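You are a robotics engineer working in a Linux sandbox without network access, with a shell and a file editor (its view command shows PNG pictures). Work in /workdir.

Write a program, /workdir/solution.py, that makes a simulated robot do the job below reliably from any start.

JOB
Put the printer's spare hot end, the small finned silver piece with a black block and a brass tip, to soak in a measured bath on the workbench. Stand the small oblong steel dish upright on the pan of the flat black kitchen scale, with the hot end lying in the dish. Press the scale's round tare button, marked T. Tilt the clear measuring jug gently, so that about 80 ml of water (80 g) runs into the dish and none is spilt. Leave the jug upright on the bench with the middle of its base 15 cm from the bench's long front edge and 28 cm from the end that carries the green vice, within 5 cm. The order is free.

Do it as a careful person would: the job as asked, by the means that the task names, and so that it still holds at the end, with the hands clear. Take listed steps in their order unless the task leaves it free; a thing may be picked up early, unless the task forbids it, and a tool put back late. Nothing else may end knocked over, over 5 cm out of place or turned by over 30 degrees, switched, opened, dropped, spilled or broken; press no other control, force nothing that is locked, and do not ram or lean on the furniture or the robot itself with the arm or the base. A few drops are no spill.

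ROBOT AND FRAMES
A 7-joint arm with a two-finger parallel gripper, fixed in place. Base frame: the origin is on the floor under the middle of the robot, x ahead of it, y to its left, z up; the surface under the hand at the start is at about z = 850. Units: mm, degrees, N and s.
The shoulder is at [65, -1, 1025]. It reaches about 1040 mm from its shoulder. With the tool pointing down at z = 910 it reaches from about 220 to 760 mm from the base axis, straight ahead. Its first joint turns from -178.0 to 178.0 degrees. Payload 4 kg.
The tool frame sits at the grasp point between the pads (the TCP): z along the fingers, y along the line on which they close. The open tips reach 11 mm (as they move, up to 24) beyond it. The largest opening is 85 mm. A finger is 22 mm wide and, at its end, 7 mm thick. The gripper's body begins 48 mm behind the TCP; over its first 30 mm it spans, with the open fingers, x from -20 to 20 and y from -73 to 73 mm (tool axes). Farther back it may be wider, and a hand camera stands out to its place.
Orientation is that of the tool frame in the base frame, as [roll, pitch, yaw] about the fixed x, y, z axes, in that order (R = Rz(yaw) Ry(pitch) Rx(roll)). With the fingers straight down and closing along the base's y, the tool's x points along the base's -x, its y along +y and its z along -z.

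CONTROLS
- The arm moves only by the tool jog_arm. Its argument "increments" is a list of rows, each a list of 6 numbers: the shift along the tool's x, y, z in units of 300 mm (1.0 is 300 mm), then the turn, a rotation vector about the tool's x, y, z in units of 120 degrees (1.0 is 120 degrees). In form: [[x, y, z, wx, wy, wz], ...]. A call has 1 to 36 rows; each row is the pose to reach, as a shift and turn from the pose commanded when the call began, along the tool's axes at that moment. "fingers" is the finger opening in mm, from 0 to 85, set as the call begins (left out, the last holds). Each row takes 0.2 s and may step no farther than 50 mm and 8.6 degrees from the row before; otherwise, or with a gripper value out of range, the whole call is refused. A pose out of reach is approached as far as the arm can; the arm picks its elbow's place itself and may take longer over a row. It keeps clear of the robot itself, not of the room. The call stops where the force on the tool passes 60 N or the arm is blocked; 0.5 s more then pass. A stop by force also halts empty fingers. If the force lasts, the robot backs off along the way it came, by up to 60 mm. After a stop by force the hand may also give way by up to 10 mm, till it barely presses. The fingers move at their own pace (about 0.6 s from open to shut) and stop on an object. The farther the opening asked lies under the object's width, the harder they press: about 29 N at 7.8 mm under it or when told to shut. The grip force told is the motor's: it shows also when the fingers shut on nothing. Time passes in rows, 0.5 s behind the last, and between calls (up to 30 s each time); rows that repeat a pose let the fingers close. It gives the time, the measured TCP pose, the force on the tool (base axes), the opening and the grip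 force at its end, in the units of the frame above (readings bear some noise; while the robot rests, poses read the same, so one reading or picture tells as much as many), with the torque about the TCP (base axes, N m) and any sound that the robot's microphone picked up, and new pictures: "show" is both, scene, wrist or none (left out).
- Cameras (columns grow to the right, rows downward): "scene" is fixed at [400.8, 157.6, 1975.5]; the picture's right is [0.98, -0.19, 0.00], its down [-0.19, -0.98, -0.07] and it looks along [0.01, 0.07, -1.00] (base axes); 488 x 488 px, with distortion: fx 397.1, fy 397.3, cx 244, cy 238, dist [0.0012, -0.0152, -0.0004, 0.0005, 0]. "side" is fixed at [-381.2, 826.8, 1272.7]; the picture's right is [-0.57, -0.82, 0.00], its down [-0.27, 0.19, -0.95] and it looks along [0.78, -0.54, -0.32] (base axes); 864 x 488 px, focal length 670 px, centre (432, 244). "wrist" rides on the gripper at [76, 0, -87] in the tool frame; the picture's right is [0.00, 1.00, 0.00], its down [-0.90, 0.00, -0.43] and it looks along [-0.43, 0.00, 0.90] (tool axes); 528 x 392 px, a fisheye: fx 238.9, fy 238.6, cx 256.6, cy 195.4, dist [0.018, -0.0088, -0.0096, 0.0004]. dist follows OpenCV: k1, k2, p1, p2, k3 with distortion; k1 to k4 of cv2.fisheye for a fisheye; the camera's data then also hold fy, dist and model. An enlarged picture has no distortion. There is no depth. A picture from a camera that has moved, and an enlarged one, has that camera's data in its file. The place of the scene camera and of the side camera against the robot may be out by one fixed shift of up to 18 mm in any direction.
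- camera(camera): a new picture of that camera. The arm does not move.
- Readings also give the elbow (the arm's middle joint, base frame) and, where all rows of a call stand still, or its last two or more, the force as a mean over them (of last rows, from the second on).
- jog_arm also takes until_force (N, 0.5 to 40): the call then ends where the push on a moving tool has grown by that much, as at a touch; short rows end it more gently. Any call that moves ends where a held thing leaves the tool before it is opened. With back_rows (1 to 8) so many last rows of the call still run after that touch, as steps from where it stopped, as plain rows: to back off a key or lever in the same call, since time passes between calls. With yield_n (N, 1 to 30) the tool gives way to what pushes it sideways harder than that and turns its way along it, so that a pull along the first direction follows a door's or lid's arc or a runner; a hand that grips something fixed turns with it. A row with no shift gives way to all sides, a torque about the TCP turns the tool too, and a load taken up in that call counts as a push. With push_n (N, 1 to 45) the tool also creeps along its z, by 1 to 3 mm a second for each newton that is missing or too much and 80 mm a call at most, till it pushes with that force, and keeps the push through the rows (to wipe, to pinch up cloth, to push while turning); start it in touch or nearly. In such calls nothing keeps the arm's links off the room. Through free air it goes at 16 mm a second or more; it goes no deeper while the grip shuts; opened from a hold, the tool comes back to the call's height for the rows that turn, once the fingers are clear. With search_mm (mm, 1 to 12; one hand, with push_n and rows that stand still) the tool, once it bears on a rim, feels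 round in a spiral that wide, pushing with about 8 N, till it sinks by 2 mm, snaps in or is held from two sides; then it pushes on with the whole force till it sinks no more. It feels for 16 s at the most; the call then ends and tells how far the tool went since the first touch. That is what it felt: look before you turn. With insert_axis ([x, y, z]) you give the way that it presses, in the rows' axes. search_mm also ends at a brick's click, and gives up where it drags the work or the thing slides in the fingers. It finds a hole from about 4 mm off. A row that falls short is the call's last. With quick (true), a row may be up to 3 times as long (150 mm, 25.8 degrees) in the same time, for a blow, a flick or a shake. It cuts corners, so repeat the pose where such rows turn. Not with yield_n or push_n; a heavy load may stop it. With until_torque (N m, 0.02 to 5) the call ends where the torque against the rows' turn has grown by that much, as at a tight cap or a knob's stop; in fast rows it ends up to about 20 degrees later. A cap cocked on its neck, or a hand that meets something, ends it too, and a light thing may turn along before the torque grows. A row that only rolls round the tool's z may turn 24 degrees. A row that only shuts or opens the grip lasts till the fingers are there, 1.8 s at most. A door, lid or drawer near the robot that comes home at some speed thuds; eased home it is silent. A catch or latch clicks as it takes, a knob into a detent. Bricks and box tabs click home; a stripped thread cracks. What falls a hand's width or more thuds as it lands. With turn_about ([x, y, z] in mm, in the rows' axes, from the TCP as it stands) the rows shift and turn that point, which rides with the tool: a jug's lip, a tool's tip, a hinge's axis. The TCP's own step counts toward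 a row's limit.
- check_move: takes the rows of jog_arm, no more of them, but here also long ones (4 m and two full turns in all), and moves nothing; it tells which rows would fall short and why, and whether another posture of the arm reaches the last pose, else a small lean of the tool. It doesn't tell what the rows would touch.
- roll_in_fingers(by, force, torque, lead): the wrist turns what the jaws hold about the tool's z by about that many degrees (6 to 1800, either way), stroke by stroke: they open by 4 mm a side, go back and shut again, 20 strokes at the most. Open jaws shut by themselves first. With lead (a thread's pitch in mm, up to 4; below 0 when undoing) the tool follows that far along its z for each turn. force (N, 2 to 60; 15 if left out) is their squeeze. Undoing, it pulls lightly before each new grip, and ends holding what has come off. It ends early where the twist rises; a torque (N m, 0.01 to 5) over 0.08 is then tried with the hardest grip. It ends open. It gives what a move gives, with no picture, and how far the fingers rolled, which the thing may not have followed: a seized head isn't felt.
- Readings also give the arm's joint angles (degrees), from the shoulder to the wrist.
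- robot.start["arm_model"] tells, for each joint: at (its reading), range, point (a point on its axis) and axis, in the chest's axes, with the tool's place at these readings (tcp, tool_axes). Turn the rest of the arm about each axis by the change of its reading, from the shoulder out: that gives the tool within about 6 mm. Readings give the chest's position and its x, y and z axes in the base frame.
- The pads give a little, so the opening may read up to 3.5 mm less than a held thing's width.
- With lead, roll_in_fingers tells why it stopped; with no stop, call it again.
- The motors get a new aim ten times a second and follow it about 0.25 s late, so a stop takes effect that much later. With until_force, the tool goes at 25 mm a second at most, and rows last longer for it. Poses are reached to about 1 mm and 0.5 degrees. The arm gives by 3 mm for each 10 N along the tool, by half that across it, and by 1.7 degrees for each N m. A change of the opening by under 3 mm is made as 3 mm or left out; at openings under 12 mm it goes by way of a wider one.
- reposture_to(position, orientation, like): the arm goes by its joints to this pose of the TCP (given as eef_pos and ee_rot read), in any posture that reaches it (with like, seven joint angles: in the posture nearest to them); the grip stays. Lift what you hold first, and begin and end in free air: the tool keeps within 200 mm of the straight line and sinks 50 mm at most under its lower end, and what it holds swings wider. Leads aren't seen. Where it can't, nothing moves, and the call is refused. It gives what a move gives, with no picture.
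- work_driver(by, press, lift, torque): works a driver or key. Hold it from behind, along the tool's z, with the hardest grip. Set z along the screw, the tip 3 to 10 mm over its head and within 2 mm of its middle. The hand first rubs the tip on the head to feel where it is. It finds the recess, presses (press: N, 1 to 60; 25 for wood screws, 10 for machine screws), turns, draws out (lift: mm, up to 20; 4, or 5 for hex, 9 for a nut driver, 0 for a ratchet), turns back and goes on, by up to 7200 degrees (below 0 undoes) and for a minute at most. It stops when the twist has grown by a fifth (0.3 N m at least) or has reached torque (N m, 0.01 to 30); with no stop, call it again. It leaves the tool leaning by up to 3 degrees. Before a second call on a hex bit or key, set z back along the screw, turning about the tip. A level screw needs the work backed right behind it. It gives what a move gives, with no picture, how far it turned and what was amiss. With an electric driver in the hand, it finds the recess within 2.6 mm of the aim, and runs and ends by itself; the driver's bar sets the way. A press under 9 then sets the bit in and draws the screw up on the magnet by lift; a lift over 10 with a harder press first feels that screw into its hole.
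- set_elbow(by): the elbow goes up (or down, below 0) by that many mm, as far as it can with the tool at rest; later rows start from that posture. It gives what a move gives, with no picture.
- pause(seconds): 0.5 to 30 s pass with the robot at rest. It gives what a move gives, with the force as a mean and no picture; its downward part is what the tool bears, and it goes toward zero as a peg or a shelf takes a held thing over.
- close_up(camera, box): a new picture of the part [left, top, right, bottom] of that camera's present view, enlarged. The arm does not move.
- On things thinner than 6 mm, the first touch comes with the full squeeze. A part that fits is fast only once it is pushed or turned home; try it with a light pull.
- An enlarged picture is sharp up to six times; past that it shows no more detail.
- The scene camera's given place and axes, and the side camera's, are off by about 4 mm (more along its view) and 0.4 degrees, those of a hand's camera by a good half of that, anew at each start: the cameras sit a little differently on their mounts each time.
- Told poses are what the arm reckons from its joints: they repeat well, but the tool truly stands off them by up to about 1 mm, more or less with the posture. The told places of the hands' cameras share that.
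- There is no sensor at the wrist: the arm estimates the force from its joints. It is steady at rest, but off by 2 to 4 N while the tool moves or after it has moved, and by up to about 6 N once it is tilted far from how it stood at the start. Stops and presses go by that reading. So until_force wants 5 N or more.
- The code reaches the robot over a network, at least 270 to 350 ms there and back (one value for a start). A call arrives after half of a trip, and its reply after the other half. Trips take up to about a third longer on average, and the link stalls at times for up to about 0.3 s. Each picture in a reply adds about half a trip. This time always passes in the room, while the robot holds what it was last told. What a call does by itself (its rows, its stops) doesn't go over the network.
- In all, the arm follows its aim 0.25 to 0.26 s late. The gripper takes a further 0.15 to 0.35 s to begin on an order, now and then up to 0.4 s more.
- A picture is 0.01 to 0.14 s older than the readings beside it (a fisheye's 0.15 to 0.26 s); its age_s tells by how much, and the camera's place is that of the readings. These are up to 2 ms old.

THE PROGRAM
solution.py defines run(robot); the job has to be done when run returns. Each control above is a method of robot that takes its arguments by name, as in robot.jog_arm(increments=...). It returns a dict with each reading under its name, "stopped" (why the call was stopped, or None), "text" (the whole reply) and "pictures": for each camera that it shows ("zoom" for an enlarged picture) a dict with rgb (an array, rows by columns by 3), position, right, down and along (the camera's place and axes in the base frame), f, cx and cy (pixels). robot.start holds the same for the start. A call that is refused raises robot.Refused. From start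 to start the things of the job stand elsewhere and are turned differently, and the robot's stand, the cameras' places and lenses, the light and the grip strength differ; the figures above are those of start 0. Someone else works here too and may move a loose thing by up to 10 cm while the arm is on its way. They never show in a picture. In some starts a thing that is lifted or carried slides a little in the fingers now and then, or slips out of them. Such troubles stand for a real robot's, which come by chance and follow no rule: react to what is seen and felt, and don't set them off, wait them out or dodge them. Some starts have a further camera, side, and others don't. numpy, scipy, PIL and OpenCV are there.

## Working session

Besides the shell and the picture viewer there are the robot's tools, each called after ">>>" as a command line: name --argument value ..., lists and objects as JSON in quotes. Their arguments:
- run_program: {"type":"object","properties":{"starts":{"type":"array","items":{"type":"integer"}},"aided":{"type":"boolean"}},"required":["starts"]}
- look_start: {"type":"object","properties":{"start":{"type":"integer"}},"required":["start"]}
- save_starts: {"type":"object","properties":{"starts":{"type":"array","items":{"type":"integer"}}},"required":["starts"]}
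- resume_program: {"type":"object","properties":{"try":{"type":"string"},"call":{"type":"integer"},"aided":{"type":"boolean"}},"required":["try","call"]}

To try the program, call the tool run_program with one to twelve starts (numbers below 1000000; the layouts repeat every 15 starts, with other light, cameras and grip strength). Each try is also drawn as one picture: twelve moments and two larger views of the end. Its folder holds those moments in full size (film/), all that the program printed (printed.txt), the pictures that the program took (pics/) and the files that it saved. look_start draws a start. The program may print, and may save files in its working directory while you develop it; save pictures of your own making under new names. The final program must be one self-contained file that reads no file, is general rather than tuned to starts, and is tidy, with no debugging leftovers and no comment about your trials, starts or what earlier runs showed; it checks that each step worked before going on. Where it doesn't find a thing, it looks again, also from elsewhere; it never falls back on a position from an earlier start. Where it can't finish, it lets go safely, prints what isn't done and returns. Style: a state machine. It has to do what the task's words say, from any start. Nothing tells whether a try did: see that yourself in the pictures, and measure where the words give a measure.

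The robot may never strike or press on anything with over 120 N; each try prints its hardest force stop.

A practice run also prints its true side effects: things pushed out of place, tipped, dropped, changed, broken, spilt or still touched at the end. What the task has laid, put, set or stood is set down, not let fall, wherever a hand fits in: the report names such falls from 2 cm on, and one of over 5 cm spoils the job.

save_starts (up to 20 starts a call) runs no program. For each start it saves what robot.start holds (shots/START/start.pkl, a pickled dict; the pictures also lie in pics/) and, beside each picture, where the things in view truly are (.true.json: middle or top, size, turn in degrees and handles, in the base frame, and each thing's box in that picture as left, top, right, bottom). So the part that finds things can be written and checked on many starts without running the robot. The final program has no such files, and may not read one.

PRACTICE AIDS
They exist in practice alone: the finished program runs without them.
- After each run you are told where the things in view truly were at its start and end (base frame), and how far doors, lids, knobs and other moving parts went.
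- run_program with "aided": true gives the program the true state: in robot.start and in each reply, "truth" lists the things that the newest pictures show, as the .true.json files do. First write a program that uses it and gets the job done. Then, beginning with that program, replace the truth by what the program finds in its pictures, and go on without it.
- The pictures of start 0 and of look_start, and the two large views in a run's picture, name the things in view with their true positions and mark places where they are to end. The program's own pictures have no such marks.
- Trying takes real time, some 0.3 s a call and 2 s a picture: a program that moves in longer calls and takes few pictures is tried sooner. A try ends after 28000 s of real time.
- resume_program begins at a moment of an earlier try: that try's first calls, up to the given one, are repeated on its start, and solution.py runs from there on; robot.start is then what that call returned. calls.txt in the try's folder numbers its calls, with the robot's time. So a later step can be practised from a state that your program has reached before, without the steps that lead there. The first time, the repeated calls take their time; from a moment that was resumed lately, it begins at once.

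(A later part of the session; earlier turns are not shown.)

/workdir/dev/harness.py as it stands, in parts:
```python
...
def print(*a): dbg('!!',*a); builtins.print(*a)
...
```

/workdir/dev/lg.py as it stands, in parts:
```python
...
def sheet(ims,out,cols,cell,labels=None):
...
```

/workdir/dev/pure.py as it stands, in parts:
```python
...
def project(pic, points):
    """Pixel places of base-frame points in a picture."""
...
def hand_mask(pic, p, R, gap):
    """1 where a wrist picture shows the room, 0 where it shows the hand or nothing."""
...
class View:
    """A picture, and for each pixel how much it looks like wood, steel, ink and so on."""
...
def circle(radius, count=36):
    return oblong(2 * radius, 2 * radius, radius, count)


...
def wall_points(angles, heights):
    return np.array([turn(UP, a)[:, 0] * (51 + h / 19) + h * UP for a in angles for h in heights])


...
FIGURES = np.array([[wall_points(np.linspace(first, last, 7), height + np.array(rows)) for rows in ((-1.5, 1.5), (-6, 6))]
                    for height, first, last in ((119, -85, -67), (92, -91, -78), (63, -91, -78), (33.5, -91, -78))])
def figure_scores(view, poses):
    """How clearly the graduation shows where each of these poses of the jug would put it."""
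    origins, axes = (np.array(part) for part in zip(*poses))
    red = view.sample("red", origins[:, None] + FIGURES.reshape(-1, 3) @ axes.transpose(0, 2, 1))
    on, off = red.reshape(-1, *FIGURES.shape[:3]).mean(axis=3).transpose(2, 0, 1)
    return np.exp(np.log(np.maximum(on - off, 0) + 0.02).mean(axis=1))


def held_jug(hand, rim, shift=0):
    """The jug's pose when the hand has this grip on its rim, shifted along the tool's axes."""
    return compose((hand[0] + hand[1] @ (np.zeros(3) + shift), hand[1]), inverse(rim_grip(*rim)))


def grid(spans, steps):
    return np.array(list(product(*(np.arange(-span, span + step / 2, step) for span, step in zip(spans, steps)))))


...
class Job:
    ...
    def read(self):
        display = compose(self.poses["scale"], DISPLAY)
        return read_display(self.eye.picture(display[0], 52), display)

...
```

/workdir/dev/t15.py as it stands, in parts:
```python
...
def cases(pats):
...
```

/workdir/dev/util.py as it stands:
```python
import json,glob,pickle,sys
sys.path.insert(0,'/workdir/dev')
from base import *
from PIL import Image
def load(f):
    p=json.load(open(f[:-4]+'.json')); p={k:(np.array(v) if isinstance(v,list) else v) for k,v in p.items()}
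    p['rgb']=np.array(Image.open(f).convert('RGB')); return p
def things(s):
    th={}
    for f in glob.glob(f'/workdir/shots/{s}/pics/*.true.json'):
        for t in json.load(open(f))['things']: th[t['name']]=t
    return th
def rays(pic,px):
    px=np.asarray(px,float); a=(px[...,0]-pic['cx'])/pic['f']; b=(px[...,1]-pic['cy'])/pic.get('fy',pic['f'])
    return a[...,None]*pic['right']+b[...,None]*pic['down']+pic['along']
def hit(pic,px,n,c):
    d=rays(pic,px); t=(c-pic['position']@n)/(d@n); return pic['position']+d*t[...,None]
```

View /workdir/dev/m0.png

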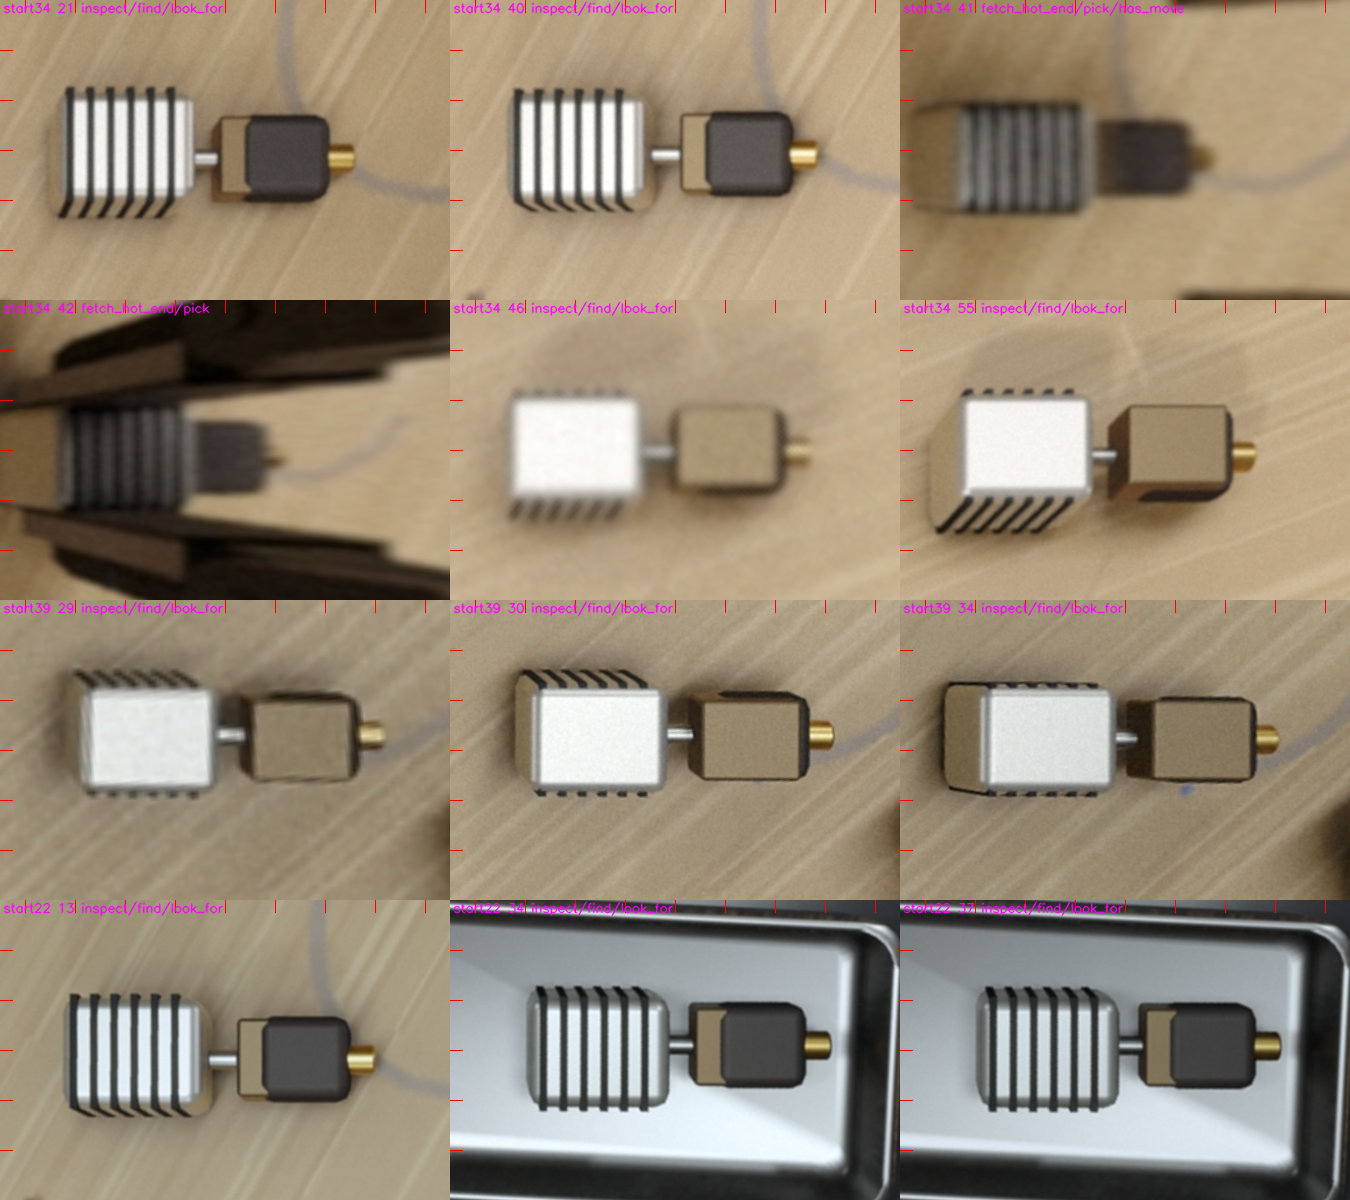

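```bash
cd /workdir/dev; cat > t16.py <<'E'
from t15 import *
import pickle
C=[(r,n,e,true,shift,last) for r,n,e,true,shift,last in cases(['019','021','022','027'])]
pickle.dump(C,open('/tmp/jugcases.pkl','wb'))
from collections import defaultdict
D=defaultdict(list)
for r,n,e,true,shift,last in C: D[r].append('%.0f/%.0f:%.1f'%(true[2],true[1],e['gap']))
for r in D: print(r,' '.join(D[r]))
E
python3 t16.py; ls ../shots | head -30; ls ../shots/0 ../shots/0/pics; python3 - <<'E'
import json,glob,numpy as np
for s in range(15):
    T={}
    for f in glob.glob('/workdir/shots/%d/pics/*.true.json'%s):
        d=json.load(open(f)); d=d if isinstance(d,list) else d.get('things',d)
        for t in d: T[t['name']]=t
    sc=T['kitchen scale']; a=np.radians(sc['yaw']); R=np.array([[np.cos(a),-np.sin(a)],[np.sin(a),np.cos(a)]])
    out=[]
    for n,t in T.items():
        if 'centre' not in t or n in('kitchen scale','steel dish','spare hot end'): continue
        x,y=(np.array(t['centre'][:2])-sc['centre'][:2])@R
        if 60<x<300 and -250<y<160 and 'foot_top_z' in t: out.append('%s(%.0f,%.0f %s h%.0f)'%(n,x,y,[int(v) for v in t['size'][:2]],t['foot_top_z'][1]-850))
    print(s,' '.join(out))
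E
```

```text
021_start0 22/29:6.6 20/28:6.3 21/29:6.3 23/29:6.3
021_start1 20/28:8.0 20/27:8.0 23/27:7.3 22/27:5.9 22/24:8.4 18/22:5.6
021_start2 5/32:5.5 3/29:5.5 4/32:5.5 4/31:5.5 4/31:5.5 4/30:5.5 6/30:5.5 6/30:5.5 4/30:5.5 4/30:5.5 4/30:5.5
021_start20 21/29:6.4 21/29:6.4 17/23:5.6 17/23:5.6
021_start22 22/31:7.8 20/29:5.9 14/24:5.5 13/23:5.5 8/17:4.8
021_start25 21/30:7.2 22/30:7.2 21/29:6.8 20/30:6.8 22/27:7.6 23/26:6.5
021_start28 23/31:8.0 23/31:8.0 24/32:8.0 24/32:8.0 24/27:6.0 21/24:6.0
021_start3 24/31:7.9 20/28:5.9 19/27:5.9 18/27:5.9 11/22:5.6
022_start20 21/30:6.0 16/27:6.0 17/28:6.0 8/26:5.2 21/29:6.4 19/29:6.4 19/29:6.4 14/25:5.6
022_start25 17/31:7.2 17/31:7.6 19/32:7.6 14/29:7.2 5/30:6.1 22/30:7.2 21/29:6.8 19/28:6.8 21/22:6.1 22/21:6.8 21/21:5.8
027_start22 5/32:6.3 5/32:6.3 5/32:6.3 6/32:6.3 23/31:8.1 23/31:8.1 22/29:6.7 21/28:6.7 21/29:6.7 22/29:6.7 22/29:6.7 22/28:6.3 21/27:6.3 18/25:5.5 12/21:5.5
027_start25 23/31:7.9 23/31:7.9 23/31:7.9 23/30:7.6 22/31:7.6 22/31:7.6 21/29:7.6 17/31:6.5 15/31:6.5 11/30:7.2 11/30:7.2 11/30:7.2 10/30:7.2 10/31:7.2 11/31:7.2 21/30:7.2 21/30:7.2 5/31:6.8 10/33:6.8 3/34:6.1 4/34:6.5 3/33:6.1 3/33:6.1 4/33:6.1 -3/32:6.5 20/29:7.2 20/29:7.2 17/31:6.8 14/32:6.8 13/32:6.8 11/31:6.8 14/32:6.8 13/23:6.1 14/24:6.1 4/23:5.0 4/22:5.8 2/22:4.7
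027_start31 24/31:8.2 23/32:8.2 24/31:8.2 22/29:7.0 22/31:7.4 22/31:7.4 23/31:7.4 23/31:7.4 22/30:7.4 24/31:7.4 22/32:7.4 25/29:6.6 22/28:6.6 23/28:6.6 20/27:5.9
027_start34 23/30:7.3 23/29:7.3 22/30:7.3 22/30:7.3
027_start36 22/29:7.6 21/29:7.6 20/29:7.6 21/29:7.6 22/31:8.0 22/31:8.0 22/30:8.0 22/29:8.0 22/29:8.0 24/28:6.3 22/28:6.1 18/24:6.7 17/22:7.6 16/22:8.4 21/24:6.1 20/23:6.1 21/24:6.1 16/23:6.1
027_start41 22/32:8.0 23/32:8.0 23/32:8.0 22/31:8.0 23/32:8.0 24/32:8.0 23/32:8.0 21/32:8.0 22/31:8.0 24/32:7.6 24/31:7.6 22/30:7.6 22/27:6.5
027_start42 22/31:8.0 22/31:8.0 23/31:8.0 25/32:8.0 24/31:7.6 24/31:7.6 22/31:7.6 22/31:7.6 22/27:6.4 22/27:6.4 21/26:6.4 23/27:6.4 23/28:6.4
027_start44 23/31:7.6 23/31:7.6 -7/30:4.8 -10/28:4.8 -6/30:4.4
0
1
10
11
12
13
14
15
16
17
18
19
2
3
4
5
6
7
8
9
../shots/0:
pics
start.pkl

../shots/0/pics:
000_scene.json
000_scene.png
000_scene.true.json
000_side.json
000_side.png
000_side.true.json
000_wrist.json
000_wrist.png
000_wrist.true.json
0 small bolt(129,-65 [18, 7] h7) green circuit board(198,-31 [60, 45] h16) blue wire end(128,-5 [37, 13] h2) blue circuit board(274,-30 [60, 45] h16)
1 small bolt(128,-66 [18, 7] h7) green circuit board(198,-31 [60, 45] h16) blue circuit board(273,-31 [60, 45] h16) blue wire end(128,-5 [37, 13] h2) half printed block(163,59 [40, 40] h17)Traceback (most recent call last):
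  File "<stdin>", line 7, in <module>
KeyError: 'kitchen scale'
```

```bash
cd /workdir/dev; cat > v9.py <<'E'
from lg import *
import pickle
exec(open('pure.py').read())
C=pickle.load(open('/tmp/jugcases.pkl','rb'))
ims=[];lb=[]
for r,n,e,true,shift,last in C:
    if (r,n) not in (('027_start44',44),('027_start44',45),('027_start44',43),('027_start25',82),('027_start25',83),('027_start25',60)): continue
    v=View(e['pic'],e['tint'],hand_mask(e['pic'],e['p'],e['R'],e['gap']))
    rims=np.array([last[0],last[1],0])+grid((12,16,34),(3,2,2))
    s=figure_scores(v,[held_jug((e['p'],e['R']),q,shift) for q in rims]); ok=np.abs(rims[:,2]-true[2])<9
    im=e['pic']['rgb'].copy()
    for m,c in ((ok,(0,255,0)),(~ok,(0,0,255))):
        q=rims[m][s[m].argmax()]; P=held_jug((e['p'],e['R']),q,shift)
        for x,y in project(e['pic'],P[0]+FIGURES[:,0].reshape(-1,3)@P[1].T): cv2.circle(im,(int(x),int(y)),1,c,-1)
        print(r,n,q,s[m].max(),true)
    ims.append(im); lb.append(r[4:]+' '+e['tag'][:30])
sheet(ims,'m0.png',3,560,lb)
E
python3 v9.py;  python3 - <<'E'
import json,glob,numpy as np
for s in range(20):
    T={}
    for f in glob.glob('/workdir/shots/%d/pics/*.true.json'%s):
        d=json.load(open(f)); d=d if isinstance(d,list) else d.get('things',d)
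        for t in d: T[t['name']]=t
    if 'kitchen scale' not in T: continue
    sc=T['kitchen scale']; a=np.radians(sc['yaw']); R=np.array([[np.cos(a),-np.sin(a)],[np.sin(a),np.cos(a)]])
    out=[]
    for n,t in T.items():
        if 'centre' not in t or n in('kitchen scale','steel dish','spare hot end'): continue
        x,y=(np.array(t['centre'][:2])-sc['centre'][:2])@R
        if 60<x<330 and -250<y<180 and 'foot_top_z' in t and t['foot_top_z'][1]>868: out.append('%s(%.0f,%.0f %s h%.0f)'%(n,x,y,[int(v) for v in t['size'][:2]],t['foot_top_z'][1]-850))
    print(s,' '.join(out))
E
```

```text
027_start25 60 [112.49  34.29  10.  ] 0.39771068 [117.92  30.44  10.96]
027_start25 60 [106.49  38.29 -16.  ] 0.18099609 [117.92  30.44  10.96]
027_start25 82 [117.3   34.73   6.  ] 0.29926637 [122.95  33.19   3.63]
027_start25 82 [117.3   30.73  32.  ] 0.27703696 [122.95  33.19   3.63]
027_start25 83 [110.95  39.19  -2.  ] 0.23996715 [125.13  32.13  -3.29]
027_start25 83 [119.95  35.19  24.  ] 0.24014917 [125.13  32.13  -3.29]
027_start44 43 [114.32  33.15  22.  ] 0.30079696 [117.32  31.15  23.32]
027_start44 43 [114.32  33.15  -6.  ] 0.12168422 [117.32  31.15  23.32]
027_start44 44 [120.32  29.15  -2.  ] 0.2857484 [122.94  30.25  -6.9 ]
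027_start44 44 [123.32  27.15  26.  ] 0.2610548 [122.94  30.25  -6.9 ]
027_start44 45 [122.94  28.25  -2.  ] 0.20536737 [123.37  27.7   -9.58]
027_start44 45 [122.94  30.25   0.  ] 0.22381523 [123.37  27.7   -9.58]
0 
1 
4 
8 
11 cordless soldering iron(274,175 [28, 28] h274)
15 
17 
```

View /workdir/dev/m0.png

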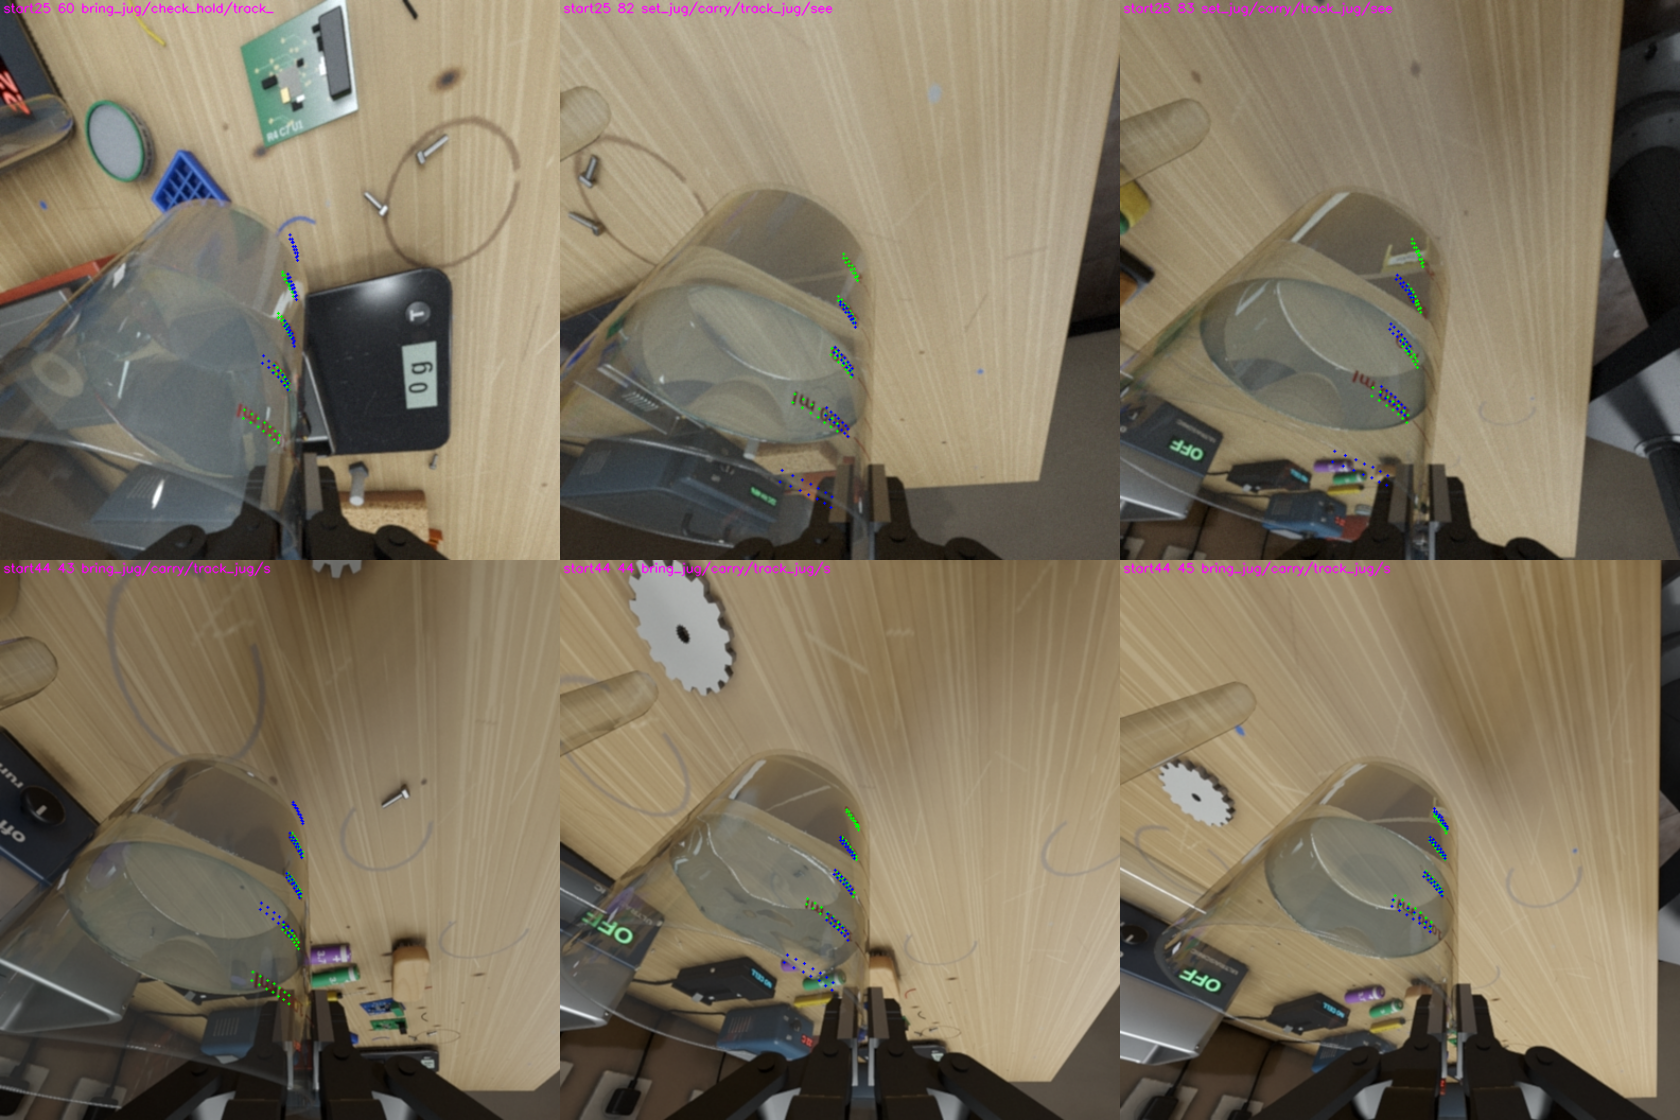

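```bash
cd /workdir/dev; cat > t17.py <<'E'
import pickle,sys
from multiprocessing import Pool
exec(open('pure.py').read())
np.set_printoptions(precision=2,suppress=True,linewidth=170)
C=pickle.load(open('/tmp/jugcases.pkl','rb'))
def figs(spec,n=7): return np.array([[wall_points(np.linspace(first, last, n), height + np.array(rows)) for rows in ((-1.5, 1.5), (-6, 6))] for height, first, last in spec])
low=((92, -91, -78), (63, -91, -78), (33.5, -91, -78))
V=[figs(((119,-85,-67),)+low),figs(((119,-88,-78),(119,-75,-66))+low),figs(((119,-86,-77),(119,-73,-66))+low)]
def one(c):
    global FIGURES
    r,n,e,true,shift,last=c
    v=View(e['pic'],e['tint'],hand_mask(e['pic'],e['p'],e['R'],e['gap']))
    rims=np.array([last[0],last[1],10])+grid((12,16,24),(3,2,2)); P=[held_jug((e['p'],e['R']),q,shift) for q in rims]
    out=[]
    for FIGURES in V:
        s=figure_scores(v,P); d=rims[:,2]-true[2]; ok=np.abs(d)<10; q=rims[ok][s[ok].argmax()]
        out.append([s[ok].max(),s[d>=14].max(initial=0),s[d<=-14].max(initial=0),*(q-true)])
    return out
if __name__=='__main__':
    O=np.array(Pool(4).map(one,C)); pickle.dump(O,open('/tmp/O.pkl','wb'))
    for k in range(len(V)):
        o=O[:,k]; print(k,'right',np.percentile(o[:,0],[0,2,10,50]),'deep',np.sort(o[:,1]/o[:,0])[-6:],'shallow',np.sort(o[:,2]/o[:,0])[-6:]); print('   err mean',o[:,3:].mean(0),'sd',o[:,3:].std(0),'max',np.abs(o[:,3:]).max(0))
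        print('   ',[C[i][:2] for i in np.argsort(o[:,0])[:4]])
E
nproc; time python3 t17.py
```

```text
2
0 right [0.09 0.22 0.26 0.35] deep [0.87 0.91 0.93 0.96 1.   3.45] shallow [0.5  0.5  0.51 0.52 0.54 1.69]
   err mean [-2.72  0.87  0.74] sd [3.08 1.91 2.47] max [14.18  8.16  9.58]
    [('027_start36', 96), ('021_start22', 89), ('021_start2', 57), ('027_start25', 157)]
1 right [0.13 0.23 0.27 0.37] deep [0.63 0.63 0.63 0.69 0.94 2.2 ] shallow [0.5  0.53 0.53 0.55 0.55 1.11]
   err mean [-3.02  0.9   0.66] sd [2.86 1.96 2.38] max [11.76  8.16  9.58]
    [('027_start36', 96), ('021_start22', 89), ('027_start25', 63), ('027_start44', 45)]
2 right [0.13 0.22 0.27 0.37] deep [0.63 0.67 0.69 0.7  0.95 2.18] shallow [0.47 0.48 0.5  0.51 0.52 0.99]
   err mean [-3.52  0.91  0.69] sd [2.51 1.9  2.37] max [14.18  8.16  9.58]
    [('027_start36', 96), ('027_start44', 45), ('021_start3', 67), ('021_start22', 89)]
real	0m53.950s
user	1m38.610s
sys	0m6.914s
```

```bash
cd /workdir/dev; cat > v10.py <<'E'
from lg import *
import pickle
exec(open('pure.py').read())
C=pickle.load(open('/tmp/jugcases.pkl','rb')); O=pickle.load(open('/tmp/O.pkl','rb'))[:,1]
ims=[];lb=[]
for i in np.argsort(-O[:,1]/O[:,0])[:3]:
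    r,n,e,true,shift,last=C[i]; print(r,n,true,last,shift,O[i])
    im=e['pic']['rgb'].copy(); P=held_jug((e['p'],e['R']),true,shift)
    for x,y in project(e['pic'],P[0]+FIGURES[:,0].reshape(-1,3)@P[1].T): cv2.circle(im,(int(x),int(y)),1,(0,255,0),-1)
    ims.append(im); lb.append(r[4:]+' '+e['tag'][:30])
sheet(ims,'m0.png',3,500,lb)
E
python3 v10.py; grep -n -A8 "#9[4-7] fig" ../runs/027_start36/out.txt | cut -c1-150 | head -40
```

```text
027_start36 96 [125.18  21.77  15.81] [124.21  21.93  16.8 ] [-4. -1.  4.] [ 0.13  0.29  0.14 -3.97  8.16  8.19]
027_start25 83 [125.13  32.13  -3.29] [122.95  33.19   3.63] [-4. -5.  3.] [  0.23   0.21   0.   -11.18   5.06  -0.71]
027_start44 45 [123.37  27.7   -9.58] [122.94  30.25  -6.9 ] [-4. -2.  7.] [ 0.23  0.16  0.   -0.44  2.55  9.58]
156:    #96 figures 0.43
157:    #96 figures 0.44
158-    track_jug (array([123.,  23.,  28.]), array([-4., -1.,  4.]), 8.4)
159-    read #97 18 tilt 37.0 t 489.2 gap 8.4
160-    read #98 19 tilt 37.4 t 491.1 gap 8.4
161-    read #99 19 tilt 37.9 t 492.9 gap 8.4
162-    read #100 19 tilt 38.3 t 494.7 gap 8.4
163-    read #101 22 tilt 38.8 t 496.6 gap 8.4
164-    read #102 26 tilt 39.2 t 498.5 gap 8.4
165-    read #103 31 tilt 39.7 t 500.4 gap 8.4
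```

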